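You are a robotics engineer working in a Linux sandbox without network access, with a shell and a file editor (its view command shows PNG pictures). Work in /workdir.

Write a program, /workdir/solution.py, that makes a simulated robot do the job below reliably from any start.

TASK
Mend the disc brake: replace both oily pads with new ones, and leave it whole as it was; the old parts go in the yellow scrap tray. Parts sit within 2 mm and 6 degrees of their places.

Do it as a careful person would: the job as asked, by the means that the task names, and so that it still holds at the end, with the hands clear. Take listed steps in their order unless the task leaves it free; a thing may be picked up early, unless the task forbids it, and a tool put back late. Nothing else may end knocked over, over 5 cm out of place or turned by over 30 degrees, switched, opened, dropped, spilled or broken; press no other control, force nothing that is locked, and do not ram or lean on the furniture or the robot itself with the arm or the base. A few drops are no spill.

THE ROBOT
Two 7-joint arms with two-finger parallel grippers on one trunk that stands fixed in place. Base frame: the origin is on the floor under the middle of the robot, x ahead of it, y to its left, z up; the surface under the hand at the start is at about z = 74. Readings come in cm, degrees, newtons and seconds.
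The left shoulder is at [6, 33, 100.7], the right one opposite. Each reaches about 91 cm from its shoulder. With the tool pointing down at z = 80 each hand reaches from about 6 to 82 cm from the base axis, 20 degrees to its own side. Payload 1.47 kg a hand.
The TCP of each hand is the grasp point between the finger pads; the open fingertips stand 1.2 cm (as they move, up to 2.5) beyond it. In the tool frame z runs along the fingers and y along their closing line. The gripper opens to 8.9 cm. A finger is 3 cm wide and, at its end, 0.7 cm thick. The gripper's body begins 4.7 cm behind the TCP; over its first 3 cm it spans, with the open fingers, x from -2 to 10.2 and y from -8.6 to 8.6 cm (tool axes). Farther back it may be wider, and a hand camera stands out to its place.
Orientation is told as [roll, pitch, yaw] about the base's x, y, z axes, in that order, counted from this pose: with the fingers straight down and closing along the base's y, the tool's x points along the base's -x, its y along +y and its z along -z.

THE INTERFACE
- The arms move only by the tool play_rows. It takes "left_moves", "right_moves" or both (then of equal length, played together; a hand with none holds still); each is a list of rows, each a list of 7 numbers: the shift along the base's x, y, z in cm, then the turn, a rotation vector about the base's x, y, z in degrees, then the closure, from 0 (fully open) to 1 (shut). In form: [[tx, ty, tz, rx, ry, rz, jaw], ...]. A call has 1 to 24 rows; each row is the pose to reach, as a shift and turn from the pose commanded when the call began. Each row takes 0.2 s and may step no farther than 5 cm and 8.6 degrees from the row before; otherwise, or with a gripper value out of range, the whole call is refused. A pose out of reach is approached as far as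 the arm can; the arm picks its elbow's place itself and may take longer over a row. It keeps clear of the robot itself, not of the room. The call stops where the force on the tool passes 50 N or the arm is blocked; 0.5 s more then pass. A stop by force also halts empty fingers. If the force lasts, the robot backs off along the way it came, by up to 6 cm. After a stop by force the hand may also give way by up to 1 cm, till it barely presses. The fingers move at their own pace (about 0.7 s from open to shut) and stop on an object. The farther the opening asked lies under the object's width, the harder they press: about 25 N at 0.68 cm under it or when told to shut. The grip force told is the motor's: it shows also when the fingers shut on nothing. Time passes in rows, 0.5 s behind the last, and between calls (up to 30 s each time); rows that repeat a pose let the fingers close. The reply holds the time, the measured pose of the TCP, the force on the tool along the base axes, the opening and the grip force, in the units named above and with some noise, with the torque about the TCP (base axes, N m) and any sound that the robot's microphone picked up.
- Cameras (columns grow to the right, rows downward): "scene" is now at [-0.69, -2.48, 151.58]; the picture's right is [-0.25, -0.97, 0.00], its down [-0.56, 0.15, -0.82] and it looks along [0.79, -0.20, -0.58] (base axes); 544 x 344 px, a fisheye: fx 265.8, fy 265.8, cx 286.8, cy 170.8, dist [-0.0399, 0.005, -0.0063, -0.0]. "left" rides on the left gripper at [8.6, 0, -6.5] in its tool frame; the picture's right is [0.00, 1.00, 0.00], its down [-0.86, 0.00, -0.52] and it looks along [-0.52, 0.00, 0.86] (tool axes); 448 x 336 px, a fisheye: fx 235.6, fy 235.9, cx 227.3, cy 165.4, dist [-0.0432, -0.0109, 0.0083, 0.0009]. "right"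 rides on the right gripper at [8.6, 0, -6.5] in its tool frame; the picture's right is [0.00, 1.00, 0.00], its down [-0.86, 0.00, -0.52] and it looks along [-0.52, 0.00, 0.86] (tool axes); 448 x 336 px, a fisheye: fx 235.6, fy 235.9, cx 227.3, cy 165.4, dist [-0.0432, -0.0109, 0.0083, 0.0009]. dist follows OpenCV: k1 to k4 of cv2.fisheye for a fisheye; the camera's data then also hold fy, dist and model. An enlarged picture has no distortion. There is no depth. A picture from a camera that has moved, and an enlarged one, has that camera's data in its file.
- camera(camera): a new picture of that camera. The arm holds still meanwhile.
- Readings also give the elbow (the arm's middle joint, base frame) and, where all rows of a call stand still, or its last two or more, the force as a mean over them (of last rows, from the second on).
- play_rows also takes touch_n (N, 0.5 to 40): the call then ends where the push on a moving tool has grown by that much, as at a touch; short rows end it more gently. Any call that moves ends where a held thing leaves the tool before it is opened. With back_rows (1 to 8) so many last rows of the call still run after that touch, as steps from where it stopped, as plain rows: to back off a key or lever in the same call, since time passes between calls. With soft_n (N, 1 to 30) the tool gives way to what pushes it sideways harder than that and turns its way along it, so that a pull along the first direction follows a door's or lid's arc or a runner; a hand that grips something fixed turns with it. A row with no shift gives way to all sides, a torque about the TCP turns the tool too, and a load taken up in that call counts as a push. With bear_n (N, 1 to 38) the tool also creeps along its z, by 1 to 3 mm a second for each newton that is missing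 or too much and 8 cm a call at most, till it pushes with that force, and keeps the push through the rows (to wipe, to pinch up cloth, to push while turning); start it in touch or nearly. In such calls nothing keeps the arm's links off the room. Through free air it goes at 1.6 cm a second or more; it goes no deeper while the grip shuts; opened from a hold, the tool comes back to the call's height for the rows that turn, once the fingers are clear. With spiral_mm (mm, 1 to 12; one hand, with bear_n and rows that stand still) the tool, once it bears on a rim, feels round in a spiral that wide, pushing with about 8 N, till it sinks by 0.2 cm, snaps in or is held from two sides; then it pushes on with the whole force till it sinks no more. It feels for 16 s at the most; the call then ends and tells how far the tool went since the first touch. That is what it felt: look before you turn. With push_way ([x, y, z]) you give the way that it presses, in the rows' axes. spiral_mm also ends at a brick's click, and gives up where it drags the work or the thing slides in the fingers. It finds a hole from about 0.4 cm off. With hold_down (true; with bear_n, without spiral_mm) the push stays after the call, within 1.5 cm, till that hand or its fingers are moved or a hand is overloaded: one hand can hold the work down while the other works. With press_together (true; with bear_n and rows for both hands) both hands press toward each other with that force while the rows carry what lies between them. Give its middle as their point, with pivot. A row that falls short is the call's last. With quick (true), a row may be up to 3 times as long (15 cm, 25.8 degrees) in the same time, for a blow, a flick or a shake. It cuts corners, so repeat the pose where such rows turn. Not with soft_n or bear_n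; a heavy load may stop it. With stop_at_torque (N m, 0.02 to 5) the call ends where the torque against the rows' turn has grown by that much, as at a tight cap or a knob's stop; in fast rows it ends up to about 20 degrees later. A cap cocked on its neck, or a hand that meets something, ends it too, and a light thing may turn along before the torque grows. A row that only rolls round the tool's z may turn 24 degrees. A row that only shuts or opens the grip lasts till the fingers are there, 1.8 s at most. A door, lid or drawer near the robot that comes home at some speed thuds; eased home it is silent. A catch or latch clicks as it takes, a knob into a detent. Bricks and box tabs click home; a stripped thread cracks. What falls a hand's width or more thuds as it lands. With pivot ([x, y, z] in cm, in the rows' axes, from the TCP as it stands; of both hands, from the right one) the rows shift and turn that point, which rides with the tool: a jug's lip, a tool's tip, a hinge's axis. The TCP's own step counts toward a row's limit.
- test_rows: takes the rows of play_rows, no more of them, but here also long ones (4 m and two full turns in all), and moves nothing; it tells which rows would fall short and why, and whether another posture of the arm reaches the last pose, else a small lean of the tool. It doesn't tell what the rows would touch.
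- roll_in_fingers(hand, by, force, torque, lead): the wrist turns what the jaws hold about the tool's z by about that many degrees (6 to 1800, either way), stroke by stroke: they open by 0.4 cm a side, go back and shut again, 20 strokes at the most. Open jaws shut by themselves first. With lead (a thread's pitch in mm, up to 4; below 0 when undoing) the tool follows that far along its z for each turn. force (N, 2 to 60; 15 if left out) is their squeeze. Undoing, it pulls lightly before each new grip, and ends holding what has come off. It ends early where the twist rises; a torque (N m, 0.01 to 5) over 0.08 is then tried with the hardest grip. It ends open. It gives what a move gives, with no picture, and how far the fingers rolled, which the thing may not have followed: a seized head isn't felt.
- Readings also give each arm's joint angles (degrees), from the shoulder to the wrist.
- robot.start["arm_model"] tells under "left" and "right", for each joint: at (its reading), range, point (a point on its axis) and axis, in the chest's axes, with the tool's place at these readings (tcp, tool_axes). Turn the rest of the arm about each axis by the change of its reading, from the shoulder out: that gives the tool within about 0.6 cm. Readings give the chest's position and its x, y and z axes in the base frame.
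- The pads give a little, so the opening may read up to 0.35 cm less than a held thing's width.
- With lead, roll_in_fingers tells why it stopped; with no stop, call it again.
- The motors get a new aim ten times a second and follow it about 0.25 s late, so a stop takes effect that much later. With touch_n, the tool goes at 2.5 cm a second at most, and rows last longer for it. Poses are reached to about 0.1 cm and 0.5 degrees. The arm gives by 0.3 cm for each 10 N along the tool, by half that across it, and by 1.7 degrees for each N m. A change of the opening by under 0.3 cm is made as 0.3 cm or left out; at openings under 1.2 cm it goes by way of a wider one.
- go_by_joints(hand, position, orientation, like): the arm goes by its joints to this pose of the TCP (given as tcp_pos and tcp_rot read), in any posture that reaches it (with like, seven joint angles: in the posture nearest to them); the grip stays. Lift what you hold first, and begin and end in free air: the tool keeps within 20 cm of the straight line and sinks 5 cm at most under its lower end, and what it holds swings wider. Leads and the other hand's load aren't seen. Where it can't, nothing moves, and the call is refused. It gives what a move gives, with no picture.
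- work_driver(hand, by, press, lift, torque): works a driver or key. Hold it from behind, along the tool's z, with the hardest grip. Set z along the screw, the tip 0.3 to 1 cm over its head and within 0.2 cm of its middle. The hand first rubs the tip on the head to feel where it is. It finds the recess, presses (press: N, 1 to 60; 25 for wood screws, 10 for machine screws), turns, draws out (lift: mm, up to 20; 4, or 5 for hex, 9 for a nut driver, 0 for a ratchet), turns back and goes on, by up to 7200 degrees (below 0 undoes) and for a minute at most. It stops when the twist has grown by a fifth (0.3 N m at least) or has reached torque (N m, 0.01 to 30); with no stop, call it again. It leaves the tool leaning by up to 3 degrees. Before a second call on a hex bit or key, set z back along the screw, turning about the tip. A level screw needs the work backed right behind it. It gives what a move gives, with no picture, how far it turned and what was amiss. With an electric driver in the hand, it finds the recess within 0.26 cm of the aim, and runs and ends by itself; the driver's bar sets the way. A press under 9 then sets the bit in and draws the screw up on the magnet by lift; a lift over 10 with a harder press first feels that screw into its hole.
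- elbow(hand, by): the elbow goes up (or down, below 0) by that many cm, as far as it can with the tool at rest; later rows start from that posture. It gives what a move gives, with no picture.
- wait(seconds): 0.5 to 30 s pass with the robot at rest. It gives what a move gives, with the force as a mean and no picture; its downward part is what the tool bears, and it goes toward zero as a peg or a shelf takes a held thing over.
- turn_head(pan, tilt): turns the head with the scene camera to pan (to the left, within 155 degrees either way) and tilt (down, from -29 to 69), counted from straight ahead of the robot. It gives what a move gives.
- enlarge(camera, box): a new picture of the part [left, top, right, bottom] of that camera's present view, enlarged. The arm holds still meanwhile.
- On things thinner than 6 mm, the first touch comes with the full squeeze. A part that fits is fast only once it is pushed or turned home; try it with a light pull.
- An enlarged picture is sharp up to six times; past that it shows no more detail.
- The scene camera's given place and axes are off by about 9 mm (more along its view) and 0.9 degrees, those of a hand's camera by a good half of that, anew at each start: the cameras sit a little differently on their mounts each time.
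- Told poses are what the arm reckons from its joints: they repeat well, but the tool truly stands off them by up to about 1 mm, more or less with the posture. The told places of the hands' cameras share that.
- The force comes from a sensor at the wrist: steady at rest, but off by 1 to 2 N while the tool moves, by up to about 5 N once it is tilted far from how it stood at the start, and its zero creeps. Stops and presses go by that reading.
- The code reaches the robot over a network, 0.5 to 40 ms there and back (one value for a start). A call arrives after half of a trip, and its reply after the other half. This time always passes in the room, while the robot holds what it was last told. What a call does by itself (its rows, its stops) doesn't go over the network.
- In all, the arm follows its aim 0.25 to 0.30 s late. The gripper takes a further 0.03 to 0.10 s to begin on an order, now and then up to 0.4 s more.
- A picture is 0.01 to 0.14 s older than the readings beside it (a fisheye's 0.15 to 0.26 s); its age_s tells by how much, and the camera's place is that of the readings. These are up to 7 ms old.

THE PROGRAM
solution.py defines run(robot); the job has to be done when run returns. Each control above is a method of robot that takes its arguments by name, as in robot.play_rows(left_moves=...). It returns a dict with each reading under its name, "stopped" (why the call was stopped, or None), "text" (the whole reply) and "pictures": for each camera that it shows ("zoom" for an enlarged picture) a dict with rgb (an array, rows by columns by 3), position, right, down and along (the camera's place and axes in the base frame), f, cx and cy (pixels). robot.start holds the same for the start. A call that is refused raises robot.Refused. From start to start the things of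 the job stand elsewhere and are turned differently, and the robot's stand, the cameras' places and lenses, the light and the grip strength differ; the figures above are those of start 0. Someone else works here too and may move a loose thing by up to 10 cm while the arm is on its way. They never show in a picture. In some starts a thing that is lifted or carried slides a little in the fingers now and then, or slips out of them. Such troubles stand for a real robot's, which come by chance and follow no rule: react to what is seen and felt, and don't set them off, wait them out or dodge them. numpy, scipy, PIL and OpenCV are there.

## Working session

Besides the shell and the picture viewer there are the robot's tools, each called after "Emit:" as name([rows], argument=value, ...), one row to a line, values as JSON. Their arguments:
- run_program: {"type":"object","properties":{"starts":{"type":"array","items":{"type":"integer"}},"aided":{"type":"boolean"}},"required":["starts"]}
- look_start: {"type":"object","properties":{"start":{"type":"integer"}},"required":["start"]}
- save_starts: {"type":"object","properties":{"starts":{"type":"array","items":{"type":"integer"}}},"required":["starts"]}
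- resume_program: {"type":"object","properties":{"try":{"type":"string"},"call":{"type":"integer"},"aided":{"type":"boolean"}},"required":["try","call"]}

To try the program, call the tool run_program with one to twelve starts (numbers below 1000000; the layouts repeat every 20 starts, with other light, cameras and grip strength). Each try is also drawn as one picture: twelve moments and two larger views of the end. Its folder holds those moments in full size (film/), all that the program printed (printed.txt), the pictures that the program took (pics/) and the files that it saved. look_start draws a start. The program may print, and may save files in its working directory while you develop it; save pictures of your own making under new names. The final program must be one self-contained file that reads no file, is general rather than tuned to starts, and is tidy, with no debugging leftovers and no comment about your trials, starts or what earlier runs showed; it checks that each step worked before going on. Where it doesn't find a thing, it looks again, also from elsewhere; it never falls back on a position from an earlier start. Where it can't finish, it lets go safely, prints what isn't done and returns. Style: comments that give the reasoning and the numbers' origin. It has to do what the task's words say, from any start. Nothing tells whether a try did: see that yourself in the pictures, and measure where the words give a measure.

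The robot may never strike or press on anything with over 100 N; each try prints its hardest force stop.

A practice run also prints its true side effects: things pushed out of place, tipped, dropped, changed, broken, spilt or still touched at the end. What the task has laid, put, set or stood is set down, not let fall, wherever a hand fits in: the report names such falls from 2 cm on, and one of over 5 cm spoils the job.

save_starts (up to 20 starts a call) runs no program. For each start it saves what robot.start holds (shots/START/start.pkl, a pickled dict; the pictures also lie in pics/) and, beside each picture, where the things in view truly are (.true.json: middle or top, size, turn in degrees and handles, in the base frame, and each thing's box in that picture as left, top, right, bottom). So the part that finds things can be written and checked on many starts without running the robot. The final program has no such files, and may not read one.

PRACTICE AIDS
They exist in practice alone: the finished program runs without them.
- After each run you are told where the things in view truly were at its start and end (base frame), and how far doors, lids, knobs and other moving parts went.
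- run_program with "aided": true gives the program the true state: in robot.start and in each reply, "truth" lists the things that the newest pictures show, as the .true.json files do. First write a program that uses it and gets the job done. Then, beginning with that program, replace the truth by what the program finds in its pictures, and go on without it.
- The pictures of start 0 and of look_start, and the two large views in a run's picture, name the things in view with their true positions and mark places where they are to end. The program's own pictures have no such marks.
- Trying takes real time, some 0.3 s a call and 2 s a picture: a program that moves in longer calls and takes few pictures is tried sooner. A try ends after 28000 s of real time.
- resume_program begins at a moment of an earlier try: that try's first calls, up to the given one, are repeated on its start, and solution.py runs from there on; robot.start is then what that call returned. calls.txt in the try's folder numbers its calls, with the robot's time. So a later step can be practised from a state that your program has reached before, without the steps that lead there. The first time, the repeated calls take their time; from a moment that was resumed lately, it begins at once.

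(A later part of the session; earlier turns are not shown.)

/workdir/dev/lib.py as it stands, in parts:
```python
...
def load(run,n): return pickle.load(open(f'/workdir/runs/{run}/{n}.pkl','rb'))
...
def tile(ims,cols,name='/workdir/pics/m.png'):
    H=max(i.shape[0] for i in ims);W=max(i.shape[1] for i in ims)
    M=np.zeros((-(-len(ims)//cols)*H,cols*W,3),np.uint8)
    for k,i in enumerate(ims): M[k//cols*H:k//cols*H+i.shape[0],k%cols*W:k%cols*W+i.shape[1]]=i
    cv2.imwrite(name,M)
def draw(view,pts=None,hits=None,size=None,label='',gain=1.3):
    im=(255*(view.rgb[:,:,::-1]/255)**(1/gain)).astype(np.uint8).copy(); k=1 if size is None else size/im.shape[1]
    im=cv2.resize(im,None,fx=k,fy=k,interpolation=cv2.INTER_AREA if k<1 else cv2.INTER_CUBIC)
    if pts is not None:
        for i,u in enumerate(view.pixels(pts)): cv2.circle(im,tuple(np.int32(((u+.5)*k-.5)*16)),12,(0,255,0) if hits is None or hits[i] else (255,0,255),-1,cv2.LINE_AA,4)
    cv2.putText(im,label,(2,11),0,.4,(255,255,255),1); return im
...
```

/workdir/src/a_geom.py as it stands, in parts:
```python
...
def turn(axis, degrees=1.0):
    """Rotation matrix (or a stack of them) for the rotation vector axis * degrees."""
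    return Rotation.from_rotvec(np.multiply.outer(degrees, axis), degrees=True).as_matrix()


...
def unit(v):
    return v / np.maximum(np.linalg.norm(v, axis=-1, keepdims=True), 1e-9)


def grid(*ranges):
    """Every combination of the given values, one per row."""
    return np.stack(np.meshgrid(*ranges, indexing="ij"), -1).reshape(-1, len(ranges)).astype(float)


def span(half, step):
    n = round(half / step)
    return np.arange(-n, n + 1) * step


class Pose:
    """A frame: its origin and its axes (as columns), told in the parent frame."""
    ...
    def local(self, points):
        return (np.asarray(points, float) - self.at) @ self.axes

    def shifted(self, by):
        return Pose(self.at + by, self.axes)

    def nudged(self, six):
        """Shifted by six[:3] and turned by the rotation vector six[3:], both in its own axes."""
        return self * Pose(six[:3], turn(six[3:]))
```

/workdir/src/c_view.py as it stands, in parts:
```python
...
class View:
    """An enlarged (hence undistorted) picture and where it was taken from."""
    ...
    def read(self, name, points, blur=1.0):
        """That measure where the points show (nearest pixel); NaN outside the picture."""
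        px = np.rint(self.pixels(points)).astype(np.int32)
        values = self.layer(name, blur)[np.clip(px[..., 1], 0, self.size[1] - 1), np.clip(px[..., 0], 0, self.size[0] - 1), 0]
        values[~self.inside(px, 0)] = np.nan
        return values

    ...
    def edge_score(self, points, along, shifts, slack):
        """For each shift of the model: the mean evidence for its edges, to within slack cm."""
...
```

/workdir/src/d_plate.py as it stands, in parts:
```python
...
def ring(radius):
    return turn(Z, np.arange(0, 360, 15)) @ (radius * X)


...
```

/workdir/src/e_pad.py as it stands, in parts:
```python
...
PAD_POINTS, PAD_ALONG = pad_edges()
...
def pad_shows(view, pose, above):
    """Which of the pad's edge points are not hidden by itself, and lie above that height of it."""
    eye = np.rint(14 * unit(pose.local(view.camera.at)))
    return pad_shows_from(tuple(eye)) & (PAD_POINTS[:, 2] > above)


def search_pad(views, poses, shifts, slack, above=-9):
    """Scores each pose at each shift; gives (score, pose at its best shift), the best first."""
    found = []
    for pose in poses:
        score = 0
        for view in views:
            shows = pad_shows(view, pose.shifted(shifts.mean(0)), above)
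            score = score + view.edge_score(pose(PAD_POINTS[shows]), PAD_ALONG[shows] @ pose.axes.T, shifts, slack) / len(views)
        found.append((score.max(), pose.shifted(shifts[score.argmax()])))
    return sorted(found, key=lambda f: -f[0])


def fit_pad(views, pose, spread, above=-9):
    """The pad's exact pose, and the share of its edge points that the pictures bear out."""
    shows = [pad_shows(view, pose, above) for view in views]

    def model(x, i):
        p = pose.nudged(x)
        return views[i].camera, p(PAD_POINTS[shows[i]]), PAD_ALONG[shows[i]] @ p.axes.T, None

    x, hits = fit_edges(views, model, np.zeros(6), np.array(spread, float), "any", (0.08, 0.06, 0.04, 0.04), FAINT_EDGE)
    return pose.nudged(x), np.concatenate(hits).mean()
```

Emit:
run_program(starts=[0,1,2,3,4,5,9,12,13,21], aided=true)

```text
start 0: the program ran to its end; ended at 193 s after 184 calls; force stops 0; side effects: brake pin is still touched; oily pad left was dropped, not set down; oily pad right was dropped, not set down; picture: runs/022_start0/film.png
truly, at the start (base frame, cm): new silver pad middle [45.5, 19.0, 77.3], turned -90.0 degrees; new silver pad middle [45.5, 13.0, 77.3], turned 90.0 degrees; pad pin middle [45.5, 1.7, 82.3], turned 0.0 degrees; oily pad middle [45.5, 2.5, 81.9], turned -90.0 degrees; oily pad middle [45.5, 1.5, 81.9], turned 90.0 degrees; scrap tray top [44.5, -14.5, 75.3], turned -90.0 degrees; yellow scrap tray middle [44.5, -14.5, 75.9], turned -90.0 degrees; brake caliper middle [45.5, 2.0, 78.8], turned -90.0 degrees; brake board middle [43.5, 2.0, 75.1], turned -90.0 degrees; brake leaflet middle [68.6, 2.9, 87.3], turned -89.0 degrees; green lead middle [58.7, -41.0, 74.3]
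truly, at the end (base frame, cm): new silver pad middle [45.6, 20.9, 75.9], turned 91.0 degrees; new silver pad middle [45.7, 8.5, 75.9], turned 99.0 degrees; pad pin middle [37.4, -28.2, 83.1], turned 0.0 degrees; oily pad middle [45.4, -1.2, 78.5], turned -89.0 degrees; oily pad middle [46.0, -6.6, 75.2], turned -91.0 degrees; scrap tray top [44.6, -14.6, 75.3], turned -90.0 degrees; yellow scrap tray middle [44.6, -14.6, 75.9], turned -90.0 degrees; green lead middle [58.7, -41.0, 74.3]; brake caliper middle [45.7, 1.9, 78.8], turned -90.0 degrees; brake board middle [43.5, 2.0, 75.1], turned -90.0 degrees; red lead middle [58.7, -53.4, 74.3]; brake leaflet middle [68.6, 2.9, 87.3], turned -89.0 degrees; green plug middle [70.2, -38.0, 74.6], turned -90.0 degrees; green plug middle [70.2, -44.0, 74.6], turned -90.0 degrees; red plug middle [70.2, -50.4, 74.6], turned -90.0 degrees; yellow lead middle [58.7, -65.8, 74.3]

start 1: the program ran to its end; ended at 208 s after 186 calls; force stops 0; side effects: brake pin is still touched; oily pad left was dropped, not set down; oily pad right was dropped, not set down; picture: runs/022_start1/film.png
truly, at the start (base frame, cm): new silver pad middle [50.5, 24.0, 77.3], turned -90.0 degrees; new silver pad middle [50.5, 18.0, 77.3], turned 90.0 degrees; pad pin middle [50.5, 6.7, 82.3], turned 0.0 degrees; oily pad middle [50.5, 7.5, 81.9], turned -90.0 degrees; oily pad middle [50.5, 6.5, 81.9], turned 90.0 degrees; scrap tray top [49.5, -9.5, 75.3], turned -90.0 degrees; brake caliper middle [50.5, 7.0, 78.8], turned -90.0 degrees; yellow scrap tray middle [49.5, -9.5, 75.9], turned -90.0 degrees; brake board middle [48.5, 7.0, 75.1], turned -90.0 degrees; brake leaflet middle [75.5, 10.7, 87.3],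 turned -97.0 degrees
truly, at the end (base frame, cm): new silver pad middle [50.8, 26.2, 75.9], turned 90.0 degrees; new silver pad middle [50.7, 13.3, 75.9], turned 89.0 degrees; pad pin middle [42.4, -23.1, 82.9], turned 0.0 degrees; oily pad middle [54.9, 2.7, 76.4], turned -140.0 degrees; oily pad middle [49.8, -9.0, 75.6], turned -45.0 degrees; scrap tray top [49.6, -9.5, 75.3], turned -90.0 degrees; yellow scrap tray middle [49.6, -9.5, 75.9], turned -90.0 degrees; green lead middle [63.7, -36.0, 74.3]; brake caliper middle [50.6, 6.9, 78.8], turned -91.0 degrees; brake board middle [48.6, 7.0, 75.1], turned -90.0 degrees; red lead middle [63.7, -48.4, 74.3]; brake leaflet middle [75.5, 10.7, 87.3], turned -97.0 degrees; green plug middle [75.2, -33.0, 74.6], turned -90.0 degrees; green plug middle [75.2, -39.0, 74.6], turned -90.0 degrees; red plug middle [75.2, -45.4, 74.6], turned -90.0 degrees; yellow lead middle [63.7, -60.8, 74.3]

start 2: the program ran to its end; ended at 197 s after 186 calls; force stops 0; side effects: brake pin is still touched; oily pad right was dropped, not set down; oily pad left was dropped, not set down; picture: runs/022_start2/film.png
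truly, at the start (base frame, cm): new silver pad middle [45.5, 19.0, 77.3], turned -90.0 degrees; new silver pad middle [45.5, 13.0, 77.3], turned 90.0 degrees; pad pin middle [45.5, 1.6, 82.3], turned 0.0 degrees; oily pad middle [45.5, 2.5, 81.9], turned -90.0 degrees; oily pad middle [45.5, 1.5, 81.9], turned 90.0 degrees; scrap tray top [44.5, -14.5, 75.3], turned -90.0 degrees; yellow scrap tray middle [44.5, -14.5, 75.9], turned -90.0 degrees; brake caliper middle [45.5, 2.0, 78.8], turned -90.0 degrees; brake board middle [43.5, 2.0, 75.1], turned -90.0 degrees; brake leaflet middle [68.6, 7.4, 87.3], turned -88.0 degrees; green lead middle [58.6, -41.0, 74.3]; green plug middle [70.2, -38.0, 74.6], turned -90.0 degrees
truly, at the end (base frame, cm): new silver pad middle [46.6, 22.3, 75.2], turned -101.0 degrees; new silver pad middle [39.2, 11.4, 75.2], turned -8.0 degrees; pad pin middle [37.1, -28.2, 82.9], turned -1.0 degrees; oily pad middle [45.5, -1.6, 78.4], turned -98.0 degrees; oily pad middle [45.7, -8.7, 76.7], turned -90.0 degrees; scrap tray top [44.5, -14.5, 75.3], turned -90.0 degrees; yellow scrap tray middle [44.5, -14.5, 75.9], turned -90.0 degrees; green lead middle [58.6, -41.0, 74.3]; brake caliper middle [45.7, 1.8, 78.8], turned -91.0 degrees; brake leaflet middle [68.6, 7.4, 87.3], turned -88.0 degrees; brake board middle [43.6, 2.0, 75.1], turned -90.0 degrees; red lead middle [58.6, -53.4, 74.3]; green plug middle [70.2, -38.0, 74.6], turned -90.0 degrees; green plug middle [70.2, -44.0, 74.6], turned -90.0 degrees; red plug middle [70.2, -50.4, 74.6], turned -90.0 degrees; yellow lead middle [58.6, -65.8, 74.3]

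start 3: the program ran to its end; ended at 210 s after 196 calls; force stops 0; side effects: brake pin is still touched; oily pad left was dropped, not set down; oily pad right was dropped, not set down; picture: runs/022_start3/film.png
truly, at the start (base frame, cm): new silver pad middle [50.5, 19.0, 77.3], turned -90.0 degrees; new silver pad middle [50.5, 13.0, 77.3], turned 90.0 degrees; pad pin middle [50.5, 1.7, 82.3], turned 0.0 degrees; oily pad middle [50.5, 2.5, 81.9], turned -90.0 degrees; oily pad middle [50.5, 1.5, 81.9], turned 90.0 degrees; scrap tray top [49.5, -14.5, 75.3], turned -90.0 degrees; yellow scrap tray middle [49.5, -14.5, 75.9], turned -90.0 degrees; brake caliper middle [50.5, 2.0, 78.8], turned -90.0 degrees; brake board middle [48.5, 2.0, 75.1], turned -90.0 degrees; green lead middle [63.7, -41.0, 74.3]; brake leaflet middle [74.8, 4.6, 87.3], turned -83.0 degrees
truly, at the end (base frame, cm): new silver pad middle [50.6, 21.0, 75.9], turned 90.0 degrees; new silver pad middle [50.5, 8.1, 75.9], turned 90.0 degrees; pad pin middle [41.6, -28.3, 82.9], turned -1.0 degrees; oily pad middle [49.6, -1.4, 78.5], turned -96.0 degrees; oily pad middle [56.8, -7.4, 75.2], turned -82.0 degrees; scrap tray top [49.6, -14.5, 75.3], turned -90.0 degrees; yellow scrap tray middle [49.6, -14.5, 75.9], turned -90.0 degrees; green lead middle [63.7, -41.0, 74.3]; brake caliper middle [50.6, 1.6, 78.8], turned -92.0 degrees; brake board middle [48.6, 2.0, 75.1], turned -90.0 degrees; red lead middle [63.7, -53.4, 74.3]; brake leaflet middle [74.8, 4.6, 87.3], turned -83.0 degrees; green plug middle [75.2, -38.0, 74.6], turned -90.0 degrees; green plug middle [75.2, -44.0, 74.6], turned -90.0 degrees; red plug middle [75.2, -50.4, 74.6],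 turned -90.0 degrees; yellow lead middle [63.7, -65.8, 74.3]

start 4: the program ran to its end; ended at 198 s after 183 calls; force stops 0; side effects: brake pin is still touched; oily pad left was dropped, not set down; oily pad right was dropped, not set down; picture: runs/022_start4/film.png
truly, at the start (base frame, cm): new silver pad middle [50.5, 29.0, 77.3], turned -90.0 degrees; new silver pad middle [50.5, 23.0, 77.3], turned 90.0 degrees; pad pin middle [50.5, 11.6, 82.3], turned 0.0 degrees; oily pad middle [50.5, 12.5, 81.9], turned -90.0 degrees; oily pad middle [50.5, 11.5, 81.9], turned 90.0 degrees; scrap tray top [49.5, -4.5, 75.3], turned -90.0 degrees; yellow scrap tray middle [49.5, -4.5, 75.9], turned -90.0 degrees; brake caliper middle [50.5, 12.0, 78.8], turned -90.0 degrees; brake board middle [48.5, 12.0, 75.1], turned -90.0 degrees
truly, at the end (base frame, cm): new silver pad middle [50.6, 32.3, 75.2], turned -100.0 degrees; new silver pad middle [43.7, 21.0, 75.2], turned -7.0 degrees; pad pin middle [42.7, -18.2, 82.9], turned 0.0 degrees; oily pad middle [61.1, 11.1, 74.7], turned 0.0 degrees; oily pad middle [49.9, 3.0, 76.2], turned -80.0 degrees; scrap tray top [49.6, -4.5, 75.3], turned -90.0 degrees; yellow scrap tray middle [49.6, -4.5, 75.9], turned -90.0 degrees; green lead middle [63.6, -31.0, 74.3]; brake caliper middle [50.7, 12.0, 78.8], turned -90.0 degrees; brake board middle [48.6, 12.0, 75.1], turned -90.0 degrees; red lead middle [63.6, -43.4, 74.3]; green plug middle [75.2, -28.0, 74.6], turned -90.0 degrees; green plug middle [75.2, -34.0, 74.6], turned -90.0 degrees; brake leaflet middle [74.5, 10.2, 87.3], turned -99.0 degrees; red plug middle [75.2, -40.4, 74.6], turned -90.0 degrees; yellow lead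 middle [63.6, -55.8, 74.3]

start 5: the program ran to its end; ended at 203 s after 185 calls; force stops 0; side effects: brake pin is still touched; oily pad left was dropped, not set down; oily pad right was dropped, not set down; picture: runs/022_start5/film.png
truly, at the start (base frame, cm): new silver pad middle [45.5, 19.0, 77.3], turned -90.0 degrees; new silver pad middle [45.5, 13.0, 77.3], turned 90.0 degrees; pad pin middle [45.5, 1.7, 82.3], turned 0.0 degrees; oily pad middle [45.5, 2.5, 81.9], turned -90.0 degrees; oily pad middle [45.5, 1.5, 81.9], turned 90.0 degrees; scrap tray top [44.5, -14.5, 75.3], turned -90.0 degrees; brake caliper middle [45.5, 2.0, 78.8], turned -90.0 degrees; yellow scrap tray middle [44.5, -14.5, 75.9], turned -90.0 degrees; brake board middle [43.5, 2.0, 75.1], turned -90.0 degrees; brake leaflet middle [68.6, 4.9, 87.3], turned -87.0 degrees; green lead middle [58.7, -41.0, 74.3]
truly, at the end (base frame, cm): new silver pad middle [45.3, 21.0, 75.9], turned 91.0 degrees; new silver pad middle [42.1, 10.9, 75.2], turned -15.0 degrees; pad pin middle [37.2, -28.1, 83.1], turned -1.0 degrees; oily pad middle [45.0, -1.3, 78.5], turned -91.0 degrees; oily pad middle [45.0, -8.2, 76.7], turned -73.0 degrees; scrap tray top [44.5, -14.5, 75.3], turned -90.0 degrees; yellow scrap tray middle [44.5, -14.5, 75.9], turned -90.0 degrees; green lead middle [58.7, -41.0, 74.3]; brake caliper middle [45.5, 1.8, 78.8], turned -91.0 degrees; brake board middle [43.5, 2.0, 75.1], turned -90.0 degrees; red lead middle [58.7, -53.4, 74.3]; brake leaflet middle [68.6, 4.9, 87.3], turned -87.0 degrees; green plug middle [70.2, -38.0, 74.6], turned -90.0 degrees; green plug middle [70.2, -44.0, 74.6], turned -90.0 degrees; red plug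 middle [70.2, -50.4, 74.6], turned -90.0 degrees; yellow lead middle [58.7, -65.8, 74.3]

start 9: the program ran to its end; ended at 200 s after 187 calls; force stops 0; side effects: brake pin is still touched; oily pad right was dropped, not set down; oily pad left was dropped, not set down; picture: runs/022_start9/film.png
truly, at the start (base frame, cm): new silver pad middle [45.5, 14.0, 77.3], turned -90.0 degrees; new silver pad middle [45.5, 8.0, 77.3], turned 90.0 degrees; pad pin middle [45.5, -3.3, 82.3], turned 0.0 degrees; oily pad middle [45.5, -2.5, 81.9], turned -90.0 degrees; oily pad middle [45.5, -3.5, 81.9], turned 90.0 degrees; scrap tray top [44.5, -19.5, 75.3], turned -90.0 degrees; yellow scrap tray middle [44.5, -19.5, 75.9], turned -90.0 degrees; brake caliper middle [45.5, -3.0, 78.8], turned -90.0 degrees; brake board middle [43.5, -3.0, 75.1], turned -90.0 degrees; brake leaflet middle [67.2, -0.6, 87.3], turned -92.0 degrees; green lead middle [58.7, -46.0, 74.3]
truly, at the end (base frame, cm): new silver pad middle [36.6, 14.6, 77.3], turned -95.0 degrees; new silver pad middle [38.9, 6.3, 75.2], turned -1.0 degrees; pad pin middle [37.7, -33.4, 83.0], turned 0.0 degrees; oily pad middle [44.9, -6.3, 78.4], turned -90.0 degrees; oily pad middle [38.7, -13.2, 75.2], turned -102.0 degrees; scrap tray top [44.6, -19.5, 75.3], turned -90.0 degrees; yellow scrap tray middle [44.6, -19.5, 75.9], turned -90.0 degrees; green lead middle [58.7, -46.0, 74.3]; brake caliper middle [45.6, -3.1, 78.8], turned -90.0 degrees; brake board middle [43.6, -3.0, 75.1], turned -90.0 degrees; red lead middle [58.7, -58.4, 74.3]; green plug middle [70.2, -43.0, 74.6], turned -90.0 degrees; green plug middle [70.2, -49.0, 74.6], turned -90.0 degrees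; brake leaflet middle [67.2, -0.6, 87.3], turned -92.0 degrees; red plug middle [70.2, -55.4, 74.6], turned -90.0 degrees; yellow lead middle [58.7, -70.8, 74.3]

start 12: the program ran to its end; ended at 209 s after 197 calls; force stops 0; side effects: brake pin is still touched; oily pad right was dropped, not set down; oily pad left was dropped, not set down; picture: runs/022_start12/film.png
truly, at the start (base frame, cm): new silver pad middle [55.5, 14.0, 77.3], turned -90.0 degrees; new silver pad middle [55.5, 8.0, 77.3], turned 90.0 degrees; pad pin middle [55.5, -3.3, 82.3], turned 0.0 degrees; oily pad middle [55.5, -2.5, 81.9], turned -90.0 degrees; oily pad middle [55.5, -3.5, 81.9], turned 90.0 degrees; scrap tray top [54.5, -19.5, 75.3], turned -90.0 degrees; yellow scrap tray middle [54.5, -19.5, 75.9], turned -90.0 degrees; brake caliper middle [55.5, -3.0, 78.8], turned -90.0 degrees; brake board middle [53.5, -3.0, 75.1], turned -90.0 degrees
truly, at the end (base frame, cm): new silver pad middle [57.2, 16.7, 75.8], turned 60.0 degrees; new silver pad middle [51.8, 6.4, 75.2], turned -21.0 degrees; pad pin middle [46.9, -33.3, 83.0], turned -1.0 degrees; oily pad middle [50.6, -8.1, 76.4], turned -1.0 degrees; oily pad middle [62.9, -15.3, 75.2], turned 34.0 degrees; scrap tray top [54.6, -19.5, 75.3], turned -90.0 degrees; yellow scrap tray middle [54.6, -19.5, 75.9], turned -90.0 degrees; green lead middle [68.7, -46.0, 74.3]; brake caliper middle [55.6, -3.3, 78.8], turned -91.0 degrees; brake board middle [53.6, -3.0, 75.1], turned -90.0 degrees; brake leaflet middle [79.2, 1.3, 87.3], turned -93.0 degrees; red lead middle [68.7, -58.4, 74.3]; green plug middle [80.2, -43.0, 74.6], turned -90.0 degrees; green plug middle [80.2, -49.0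, 74.6], turned -90.0 degrees; red plug middle [80.2, -55.4, 74.6], turned -90.0 degrees; yellow lead middle [68.7, -70.8, 74.3]

start 13: the program ran to its end; ended at 197 s after 183 calls; force stops 0; side effects: brake pin is still touched; oily pad right was dropped, not set down; oily pad left was dropped, not set down; picture: runs/022_start13/film.png
truly, at the start (base frame, cm): new silver pad middle [55.5, 19.0, 77.3], turned -90.0 degrees; new silver pad middle [55.5, 13.0, 77.3], turned 90.0 degrees; oily pad middle [55.5, 2.5, 81.9], turned -90.0 degrees; oily pad middle [55.5, 1.5, 81.9], turned 90.0 degrees; scrap tray top [54.5, -14.5, 75.3], turned -90.0 degrees; brake caliper middle [55.5, 2.0, 78.8], turned -90.0 degrees; brake board middle [53.5, 2.0, 75.1], turned -90.0 degrees; yellow scrap tray middle [54.5, -14.5, 75.9], turned -90.0 degrees
truly, at the end (base frame, cm): new silver pad middle [55.4, 23.1, 75.2], turned -88.0 degrees; new silver pad middle [55.4, 8.4, 75.9], turned 93.0 degrees; pad pin middle [47.4, -28.2, 82.9], turned 0.0 degrees; oily pad middle [54.8, -1.5, 78.4], turned -91.0 degrees; oily pad middle [55.3, -8.6, 76.7], turned -90.0 degrees; scrap tray top [54.5, -14.5, 75.3], turned -90.0 degrees; yellow scrap tray middle [54.5, -14.5, 75.9], turned -90.0 degrees; green lead middle [68.6, -41.0, 74.3]; brake caliper middle [55.6, 1.9, 78.8], turned -91.0 degrees; red lead middle [68.6, -53.4, 74.3]; brake board middle [53.5, 2.0, 75.1], turned -90.0 degrees; green plug middle [80.2, -38.0, 74.6], turned -90.0 degrees; brake leaflet middle [80.5, 5.0, 87.3], turned -99.0 degrees; green plug middle [80.2, -44.0, 74.6], turned -90.0 degrees; red plug middle [80.2, -50.4, 74.6], turned -90.0 degrees;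 yellow lead middle [68.6, -65.8, 74.3]

start 21: the program ran to its end; ended at 201 s after 188 calls; force stops 0; side effects: brake pin is still touched; oily pad left was dropped, not set down; oily pad right was dropped, not set down; picture: runs/022_start21/film.png
truly, at the start (base frame, cm): new silver pad middle [50.5, 24.0, 77.3], turned -90.0 degrees; new silver pad middle [50.5, 18.0, 77.3], turned 90.0 degrees; pad pin middle [50.5, 6.6, 82.3], turned 0.0 degrees; oily pad middle [50.5, 7.5, 81.9], turned -90.0 degrees; oily pad middle [50.5, 6.5, 81.9], turned 90.0 degrees; scrap tray top [49.5, -9.5, 75.3], turned -90.0 degrees; yellow scrap tray middle [49.5, -9.5, 75.9], turned -90.0 degrees; brake caliper middle [50.5, 7.0, 78.8], turned -90.0 degrees; brake board middle [48.5, 7.0, 75.1], turned -90.0 degrees; brake leaflet middle [75.5, 10.7, 87.3], turned -97.0 degrees; green lead middle [63.6, -36.0, 74.3]
truly, at the end (base frame, cm): new silver pad middle [50.7, 27.5, 75.2], turned -79.0 degrees; new silver pad middle [44.5, 16.7, 75.2], turned -9.0 degrees; pad pin middle [42.6, -23.2, 82.9], turned 0.0 degrees; oily pad middle [49.8, 3.5, 78.4], turned -95.0 degrees; oily pad middle [50.3, -1.6, 75.2], turned -91.0 degrees; scrap tray top [49.6, -9.5, 75.3], turned -90.0 degrees; yellow scrap tray middle [49.6, -9.5, 75.9], turned -90.0 degrees; green lead middle [63.6, -36.0, 74.3]; brake caliper middle [50.7, 6.9, 78.8], turned -90.0 degrees; red lead middle [63.6, -48.4, 74.3]; brake board middle [48.6, 7.0, 75.1], turned -90.0 degrees; brake leaflet middle [75.5, 10.7, 87.3], turned -97.0 degrees; green plug middle [75.2, -33.0, 74.6], turned -90.0 degrees; green plug middle [75.2, -39.0, 74.6], turned -90.0 degrees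; red plug middle [75.2, -45.4, 74.6], turned -90.0 degrees; yellow lead middle [63.6, -60.8, 74.3]
```

```bash
cd /workdir && cat > dev/drops.py <<'EOF'
exec(open('/workdir/dev/lib.py').read())
import re
def drops():
    out=[]
    for r in sorted(glob.glob('/workdir/runs/022_*')):
        r=r.split('/')[-1]; wide=[]; near=[]
        for l in open(f'/workdir/runs/{r}/log.txt'):
            n=int(l.split()[0]) if l.split() and l.split()[0].isdigit() else 0
            if 'WIDE' in l: wide=(wide+[n])[-3:]
            if ' PAD ' in l: info=l.split('PAD')[1].strip(); near=[]
            if 'NEAR' in l:
                near.append(n)
                if len(near)==3:
                    c,s=[np.array(eval(x)) for x in re.findall(r'\[.*?\]',l)]
                    out.append(dict(run=r,wide=wide,near=near,info=info,true=c,spot=s,old='oily' in l))
    return out
def G(r,n):
    p=load(r,'p%03d'%n); v=View(p,p['mount']); return Pose(*p['stand']),v
D=drops()
if __name__=='__main__':
    for k,d in enumerate(D): print(k,d['run'][4:],d['info'])
    tile([draw(G(d['run'],d['near'][0])[1],size=200,label=str(k)) for k,d in enumerate(D)],8)
EOF
python3 dev/drops.py
```

```text
0 start0 oily pad [ 0.25 -8.46 -0.71] 95 -91.0
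1 start0 oily pad [-0.4  -3.06  2.59] 11 -89.0
2 start0 new silver pad [-0.11  6.64 -0.01] 65 99.0
3 start0 new silver pad [-0.23 19.04 -0.01] 107 91.0
4 start1 oily pad [ -0.49 -15.99  -0.31] 95 -45.0
5 start1 oily pad [ 4.39 -4.19  0.5 ] 85 -139.0
6 start1 new silver pad [ 0.    6.34 -0.  ] 65 89.0
7 start1 new silver pad [-0.12 19.24 -0.  ] 105 90.0
8 start12 oily pad [  7.5  -11.78  -0.78] 85 34.0
9 start12 oily pad [-5.   -4.87  0.4 ] 99 -1.0
10 start12 new silver pad [-4.13  9.66 -0.8 ] 95 -21.0
11 start12 new silver pad [ 1.04 20.07 -0.2 ] 104 60.0
12 start13 oily pad [  0.   -10.42   0.69] 136 -90.0
13 start13 oily pad [-0.61 -3.33  2.41] 20 -91.0
14 start13 new silver pad [-0.15  6.57 -0.09] 65 93.0
15 start13 new silver pad [-0.36 21.27 -0.79] 85 -88.0
16 start2 oily pad [  0.09 -10.4    0.75] 136 -90.0
17 start2 oily pad [-0.23 -3.31  2.45] 15 -98.0
18 start2 new silver pad [-6.69  9.61 -0.75] 95 -8.0
19 start2 new silver pad [ 0.57 20.61 -0.75] 85 -101.0
20 start21 oily pad [-0.19 -8.62 -0.77] 95 -91.0
21 start21 oily pad [-0.76 -3.53  2.42] 20 -95.0
22 start21 new silver pad [-6.19  9.62 -0.78] 95 -9.0
23 start21 new silver pad [-0.1  20.48 -0.78] 85 -79.0
24 start3 oily pad [ 6.53 -8.71 -0.63] 85 -82.0
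25 start3 oily pad [-0.85 -2.92  2.66] 9 -96.0
26 start3 new silver pad [-0.24  6.6   0.06] 65 90.0
27 start3 new silver pad [-0.53 19.5   0.06] 106 90.0
28 start4 oily pad [-0.64 -9.09  0.3 ] 121 -80.0
29 start4 oily pad [10.52 -0.91 -1.2 ] 95 0.0
30 start4 new silver pad [-6.93  8.9  -0.7 ] 95 -7.0
31 start4 new silver pad [-0.09 20.23 -0.7 ] 85 -100.0
32 start5 oily pad [-0.33 -9.91  0.97] 136 -73.0
33 start5 oily pad [-0.41 -3.    2.78] 11 -91.0
34 start5 new silver pad [-3.47  9.16 -0.52] 95 -15.0
35 start5 new silver pad [-0.41 19.3   0.18] 106 91.0
36 start9 oily pad [ -6.9  -10.19  -0.72] 85 -102.0
37 start9 oily pad [-0.69 -3.27  2.46] 14 -90.0
38 start9 new silver pad [-6.7   9.32 -0.74] 95 -1.0
39 start9 new silver pad [-9.01 17.62  1.36] 180 -95.0
```

View /workdir/pics/m.png

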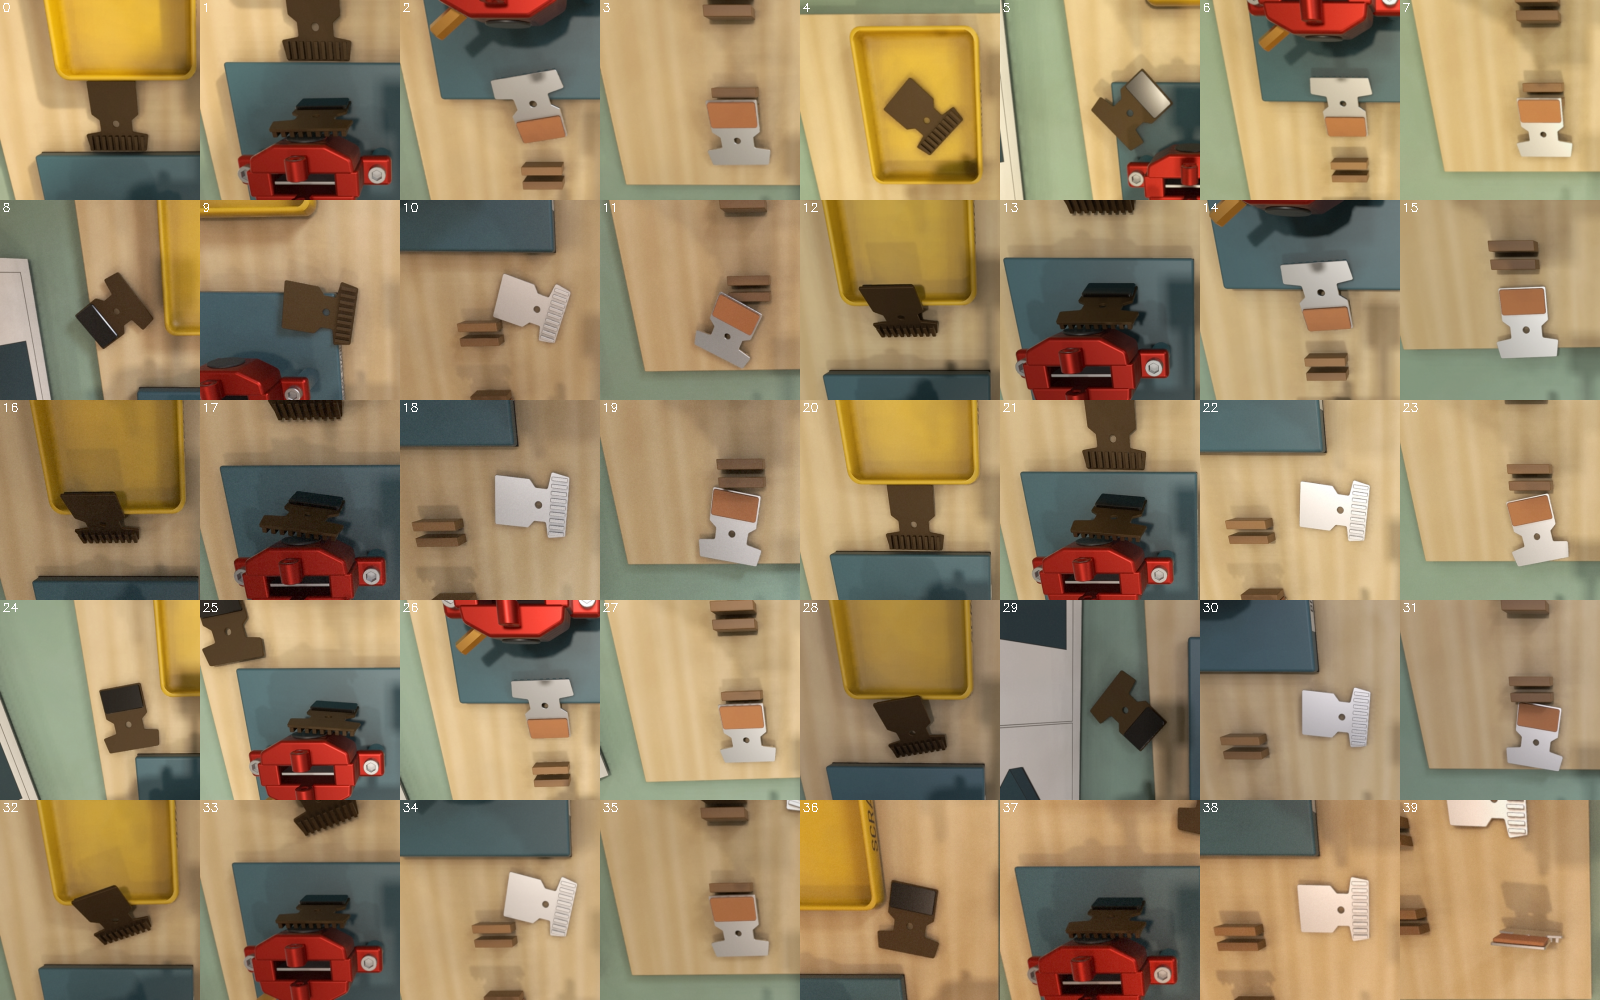

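```bash
cd /workdir && python3 - <<'EOF'
s=open('src/e_pad.py').read()
a=s.index('def search_pad'); b=s.index('def fit_pad')
s=s[:a]+'''def search_pad(views, poses, shifts, slack, above=-9, every=1):
    """Scores each pose at each shift; gives (score, pose at its best shift), the best first."""
    found = []
    for pose in poses:
        score = 0
        for view in views:
            shows = np.flatnonzero(pad_shows(view, pose.shifted(shifts.mean(0)), above))[::every]
            score = score + view.edge_score(pose(PAD_POINTS[shows]), PAD_ALONG[shows] @ pose.axes.T, shifts, slack) / len(views)
        found.append((score.max(), pose.shifted(shifts[score.argmax()])))
    return sorted(found, key=lambda f: -f[0])


'''+s[b:]
open('src/e_pad.py','w').write(s)
EOF
cat > dev/v14.py <<'EOF'
exec(open('/workdir/dev/drops.py').read().split("if __name__")[0])
PAD_MIDDLE=np.array([0,0,-.45])
def find_loose_pad(views, spot, levels):
    middle=Pose(-PAD_MIDDLE)
    poses=[]
    for yaw,tip in grid(np.arange(0,360,15),np.arange(0,360,15)):
        axes=turn(Z,yaw)@turn(X,tip)
        poses.append(Pose(spot+(0.3+2.3*abs(axes[2,2]))*Z,axes)*middle)
    t=time.time()
    found=search_pad(views,poses,grid(span(2,.25),span(2,.25),levels),.25,every=3)
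    t1=time.time()
    finer=[]
    for _,rough in found[:16]:
        poses=[rough.nudged(np.r_[0,0,0,spin]) for spin in grid(span(7,7),span(7,7),span(7,7))]
        finer.append(search_pad(views,poses,grid(span(.3,.1),span(.3,.1),span(.6,.3)),.1,every=2)[0])
    finer.sort(key=lambda f:-f[0]); t2=time.time()
    fits=[fit_pad(views,fit_pad(views,p,[.3,.3,.3,6,6,6])[0],[.3,.3,.3,6,6,6]) for _,p in finer[:4]]
    print('   t %.1f %.1f %.1f'%(t1-t,t2-t1,time.time()-t2),np.round([f[0] for f in found[:3]],2),np.round([f[0] for f in finer[:4]],2),np.round([f[1] for f in fits],2),end=' ')
    return max(fits,key=lambda f:f[1])
ims=[];res={}
ks=range(int(sys.argv[1]),len(D),int(sys.argv[2]))
for k in ks:
    d=D[k]; S=G(d['run'],d['near'][0])[0]; views=[G(d['run'],n)[1] for n in d['near']]
    P,a=find_loose_pad(views,S(d['spot']),[-1.5,-.5])
    print(k,'%.2f'%a,P([0,.07,-.445])-d['true'],'tilt %.0f'%np.degrees(np.arccos(P.axes[2,2])),d['info'].split(']')[1],flush=True)
    res[k]=(P.at,P.axes,a)
pickle.dump(res,open('/workdir/dev/loose%s.pkl'%sys.argv[1],'wb'))
EOF
export OMP_NUM_THREADS=1; (timeout 560 python3 dev/v14.py 0 2 > /tmp/a0.txt 2>&1 & timeout 560 python3 dev/v14.py 1 2 > /tmp/a1.txt 2>&1; wait); cat /tmp/a0.txt /tmp/a1.txt
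```

```text
   t 6.0 2.9 1.2 [0.65 0.64 0.6 ] [0.52 0.5  0.49 0.49] [0.61 0.55 0.46 0.59] 0 0.61 [ 0.132  0.041 -0.317] tilt 95  95 -91.0
   t 4.3 2.0 0.9 [0.52 0.49 0.48] [0.46 0.46 0.41 0.41] [0.53 0.53 0.52 0.5 ] 2 0.53 [ 0.155 -0.032 -0.281] tilt 66  65 99.0
   t 3.6 1.7 1.0 [0.67 0.67 0.64] [0.54 0.53 0.5  0.49] [0.67 0.66 0.59 0.61] 4 0.67 [-0.073  0.15  -0.057] tilt 93  95 -45.0
   t 3.5 1.7 1.3 [0.63 0.58 0.54] [0.51 0.5  0.41 0.41] [0.49 0.47 0.48 0.48] 6 0.49 [-0.121  0.127 -0.062] tilt 65  65 89.0
   t 6.7 2.7 1.2 [0.52 0.48 0.47] [0.36 0.35 0.35 0.34] [0.48 0.54 0.47 0.55] 8 0.55 [-0.009 -0.051 -0.406] tilt 93  85 34.0
   t 5.4 2.3 1.9 [0.59 0.58 0.56] [0.57 0.56 0.55 0.55] [0.69 0.69 0.69 0.68] 10 0.69 [ 0.035  0.052 -0.013] tilt 96  95 -21.0
   t 5.9 4.0 1.3 [0.54 0.54 0.49] [0.39 0.39 0.38 0.38] [0.42 0.33 0.33 0.35] 12 0.42 [-0.252 -0.032 -0.403] tilt 137  136 -90.0
   t 4.5 2.3 1.1 [0.58 0.53 0.49] [0.39 0.38 0.37 0.36] [0.34 0.35 0.26 0.35] 14 0.35 [-0.209 -0.061 -0.664] tilt 67  65 93.0
   t 4.4 1.9 1.1 [0.6  0.6  0.53] [0.42 0.41 0.4  0.35] [0.47 0.46 0.62 0.43] 16 0.62 [ 0.242 -0.017 -0.152] tilt 136  136 -90.0
   t 4.2 2.4 1.2 [0.56 0.56 0.51] [0.48 0.47 0.47 0.46] [0.62 0.62 0.64 0.64] 18 0.64 [ 0.136 -0.009  0.038] tilt 95  95 -8.0
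   t 4.3 1.9 1.1 [0.68 0.67 0.65] [0.49 0.48 0.48 0.47] [0.63 0.6  0.52 0.6 ] 20 0.63 [-0.064  0.182 -0.111] tilt 94  95 -91.0
   t 5.5 1.8 1.5 [0.53 0.5  0.5 ] [0.45 0.45 0.44 0.44] [0.67 0.67 0.67 0.67] 22 0.67 [-0.147  0.105 -0.019] tilt 95  95 -9.0
   t 3.8 1.7 1.0 [0.5  0.47 0.46] [0.44 0.4  0.39 0.38] [0.28 0.25 0.43 0.42] 24 0.43 [-0.109 -0.081 -0.636] tilt 90  85 -82.0
   t 3.7 1.8 1.1 [0.6  0.6  0.56] [0.49 0.48 0.41 0.38] [0.51 0.5  0.52 0.52] 26 0.52 [-0.099 -0.114 -0.258] tilt 65  65 90.0
   t 3.8 2.1 1.0 [0.56 0.52 0.51] [0.5  0.45 0.44 0.44] [0.36 0.57 0.56 0.58] 28 0.58 [-0.125  0.132 -0.107] tilt 118  121 -80.0
   t 4.0 2.1 1.0 [0.54 0.53 0.51] [0.48 0.48 0.48 0.47] [0.74 0.73 0.73 0.74] 30 0.74 [-0.114  0.156 -0.015] tilt 95  95 -7.0
   t 3.6 1.8 1.3 [0.58 0.56 0.48] [0.37 0.37 0.36 0.35] [0.5  0.48 0.59 0.6 ] 32 0.60 [-0.122 -0.084 -0.4  ] tilt 136  136 -73.0
   t 5.2 2.2 1.5 [0.62 0.62 0.55] [0.48 0.47 0.42 0.41] [0.59 0.55 0.58 0.6 ] 34 0.60 [-0.161 -0.049 -0.274] tilt 95  95 -15.0
   t 5.4 2.2 1.4 [0.58 0.54 0.52] [0.36 0.34 0.34 0.34] [0.44 0.55 0.54 0.57] 36 0.57 [-0.003  0.14  -0.506] tilt 85  85 -102.0
   t 7.4 2.8 1.3 [0.73 0.72 0.7 ] [0.57 0.56 0.54 0.53] [0.68 0.68 0.67 0.59] 38 0.68 [-0.082  0.11  -0.057] tilt 94  95 -1.0
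   t 5.9 2.4 1.0 [0.51 0.48 0.48] [0.39 0.38 0.35 0.34] [0.5  0.35 0.32 0.32] 1 0.50 [ 0.183  0.016 -0.284] tilt 10  11 -89.0
   t 4.1 2.1 1.0 [0.71 0.67 0.6 ] [0.58 0.55 0.54 0.46] [0.59 0.58 0.42 0.39] 3 0.59 [ 0.144  0.09  -0.25 ] tilt 108  107 91.0
   t 3.6 1.9 0.9 [0.57 0.54 0.51] [0.45 0.45 0.41 0.37] [0.68 0.68 0.67 0.71] 5 0.71 [-0.063  0.151 -0.259] tilt 84  85 -139.0
   t 3.6 1.7 1.0 [0.65 0.62 0.58] [0.57 0.54 0.52 0.46] [0.62 0.63 0.55 0.62] 7 0.63 [-0.04   0.106 -0.087] tilt 105  105 90.0
   t 5.5 2.4 1.9 [0.58 0.56 0.56] [0.35 0.34 0.34 0.32] [0.54 0.56 0.48 0.55] 9 0.56 [ 0.015  0.046 -0.076] tilt 99  99 -1.0
   t 6.6 2.9 1.5 [0.65 0.64 0.59] [0.45 0.45 0.43 0.39] [0.6  0.54 0.58 0.52] 11 0.60 [ 0.106  0.051 -0.198] tilt 105  104 60.0
   t 6.2 2.6 1.3 [0.52 0.5  0.49] [0.48 0.38 0.38 0.36] [0.58 0.33 0.32 0.38] 13 0.58 [-0.207 -0.08   0.016] tilt 20  20 -91.0
   t 6.1 2.6 1.1 [0.74 0.72 0.65] [0.57 0.55 0.51 0.51] [0.58 0.57 0.57 0.43] 15 0.58 [-0.104  0.045 -0.082] tilt 89  85 -88.0
   t 4.3 2.0 1.1 [0.54 0.52 0.5 ] [0.39 0.38 0.37 0.36] [0.46 0.46 0.44 0.53] 17 0.53 [ 0.104 -0.028  0.136] tilt 15  15 -98.0
   t 4.3 2.2 1.1 [0.59 0.55 0.54] [0.42 0.41 0.41 0.4 ] [0.64 0.66 0.61 0.66] 19 0.66 [ 0.11  -0.041 -0.221] tilt 88  85 -101.0
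   t 4.5 2.5 1.6 [0.53 0.5  0.49] [0.35 0.34 0.32 0.31] [0.39 0.62 0.4  0.4 ] 21 0.62 [-0.12   0.178 -0.035] tilt 19  20 -95.0
   t 4.7 1.9 1.1 [0.51 0.5  0.48] [0.4  0.38 0.37 0.36] [0.66 0.65 0.64 0.65] 23 0.66 [-0.093  0.163 -0.282] tilt 88  85 -79.0
   t 3.6 1.8 1.0 [0.51 0.49 0.47] [0.36 0.36 0.3  0.3 ] [0.34 0.36 0.34 0.63] 25 0.63 [-0.114 -0.082 -0.063] tilt 9  9 -96.0
   t 3.6 1.6 1.0 [0.66 0.64 0.56] [0.51 0.49 0.47 0.41] [0.64 0.65 0.65 0.63] 27 0.65 [-0.107 -0.049 -0.106] tilt 106  106 90.0
   t 3.9 2.0 1.0 [0.69 0.54 0.51] [0.51 0.5  0.48 0.38] [0.56 0.63 0.64 0.43] 29 0.64 [-0.136  0.088 -0.259] tilt 94  95 0.0
   t 4.1 2.0 0.9 [0.49 0.48 0.48] [0.43 0.42 0.42 0.42] [0.68 0.67 0.69 0.7 ] 31 0.70 [-0.125  0.116 -0.132] tilt 86  85 -100.0
   t 3.7 1.6 1.2 [0.54 0.5  0.49] [0.34 0.33 0.32 0.31] [0.34 0.35 0.39 0.37] 33 0.39 [ 0.424  1.978 -0.74 ] tilt 163  11 -91.0
   t 5.3 2.2 1.2 [0.66 0.65 0.62] [0.54 0.51 0.48 0.43] [0.62 0.61 0.62 0.47] 35 0.62 [-0.117 -0.05  -0.329] tilt 105  106 91.0
   t 5.9 2.9 1.5 [0.53 0.51 0.49] [0.39 0.35 0.35 0.34] [0.44 0.41 0.45 0.45] 37 0.45 [ 0.297  1.545 -1.036] tilt 10  14 -90.0
   t 6.5 3.2 2.2 [0.61 0.55 0.49] [0.45 0.44 0.41 0.41] [0.56 0.56 0.49 0.33] 39 0.56 [-0.036  0.225 -0.372] tilt 179  180 -95.0
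```

```bash
cd /workdir && cat > dev/v15.py <<'EOF'
exec(open('/workdir/dev/drops.py').read().split("if __name__")[0])
res={**pickle.load(open('/workdir/dev/loose0.pkl','rb')),**pickle.load(open('/workdir/dev/loose1.pkl','rb'))}
import collections
T=collections.defaultdict(list)
L=('bright','warm','red')
def col(v,pts): return np.array([np.nanmedian(v.read(n,pts,1)) for n in L])
import warnings; warnings.simplefilter('ignore')
for k,d in enumerate(D):
    if k in (33,37): continue
    P=Pose(*res[k][:2])
    for n in d['wide']:
        S,v=G(d['run'],n)
        w=col(v,S(ring(9.0)-Z))
        T['wood abs'].append(w)
        e=unit(P.local(v.camera.at))
        if abs(e[1])>.25:
            T[('old' if d['old'] else 'new')+' sheet'+(' flat' if abs(P.axes[2,2])<.5 else ' steep')].append(col(v,P(grid([-.7,.7],[0],[-.7,0,.5])))-w)
            if e[1]<0: T[('old' if d['old'] else 'new')+' lining'].append(col(v,P(grid([-.7,0,.7],[-.275],[-2,-1.7])))-w)
        T['plate'].append(col(v,S(ring(5.5)))-w); T['tray'].append(col(v,S(ring(2)+[-1,-16.5,-.6]))-w); T['table'].append(col(v,S(ring(1)+[11.5,0,-2]))-w)
        T['block'].append(col(v,S(grid([-.5,0,.5],[10.45,11.55],[.25])))-w); T['caliper'].append(col(v,S(grid([-2,2],[-1,1],[5.5])))-w)
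for k in sorted(T):
    a=np.array(T[k]); print('%-16s'%k,len(a),*[np.nanpercentile(a[:,i],[2,20,50,80,98]).round(2) for i in range(3)])
EOF
python3 dev/v15.py
```

```text
block            114 [-1.38 -1.15 -0.86 -0.66 -0.37] [-0.08  0.04  0.1   0.18  0.33] [0.   0.05 0.08 0.12 0.18]
caliper          114 [-1.21 -1.08 -0.85 -0.61 -0.45] [0.98 1.08 1.12 1.17 1.22] [1.14 1.22 1.24 1.28 1.3 ]
new lining       40 [-0.52 -0.43 -0.37 -0.33 -0.26] [0.33 0.44 0.47 0.49 0.51] [0.26 0.3  0.32 0.33 0.35]
new sheet flat   57 [-0.42  0.05  0.2   0.46  0.72] [-0.56 -0.48 -0.43 -0.39 -0.35] [-0.19 -0.17 -0.14 -0.12 -0.1 ]
new sheet steep  1 [-0.43 -0.43 -0.43 -0.43 -0.43] [-0.05 -0.05 -0.05 -0.05 -0.05] [0.03 0.03 0.03 0.03 0.03]
old lining       25 [-1.9  -1.74 -1.59 -1.3  -0.99] [-0.78 -0.56 -0.34 -0.28 -0.26] [-0.42 -0.27 -0.1  -0.08 -0.06]
old sheet flat   30 [-1.36 -1.18 -1.11 -1.06 -0.92] [-0.05  0.1   0.14  0.17  0.19] [0.03 0.08 0.09 0.1  0.12]
old sheet steep  19 [-1.63 -1.58 -1.48 -1.37 -1.28] [0.11 0.13 0.15 0.19 0.31] [0.06 0.08 0.1  0.12 0.15]
plate            114 [-0.78 -0.66 -0.56 -0.48 -0.4 ] [-0.79 -0.73 -0.7  -0.65 -0.58] [-0.42 -0.36 -0.34 -0.31 -0.22]
table            114 [-1.2  -0.21 -0.11 -0.04  0.04] [-0.51 -0.48 -0.46 -0.42 -0.28] [-0.33 -0.32 -0.3  -0.28 -0.09]
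tray             114 [-1.11 -0.27 -0.19 -0.1   0.04] [0.18 0.64 0.72 0.85 1.03] [0.06 0.07 0.09 0.1  0.11]
wood abs         114 [4.65 4.84 4.95 5.07 5.21] [0.44 0.52 0.54 0.58 0.71] [0.17 0.18 0.18 0.21 0.28]
```

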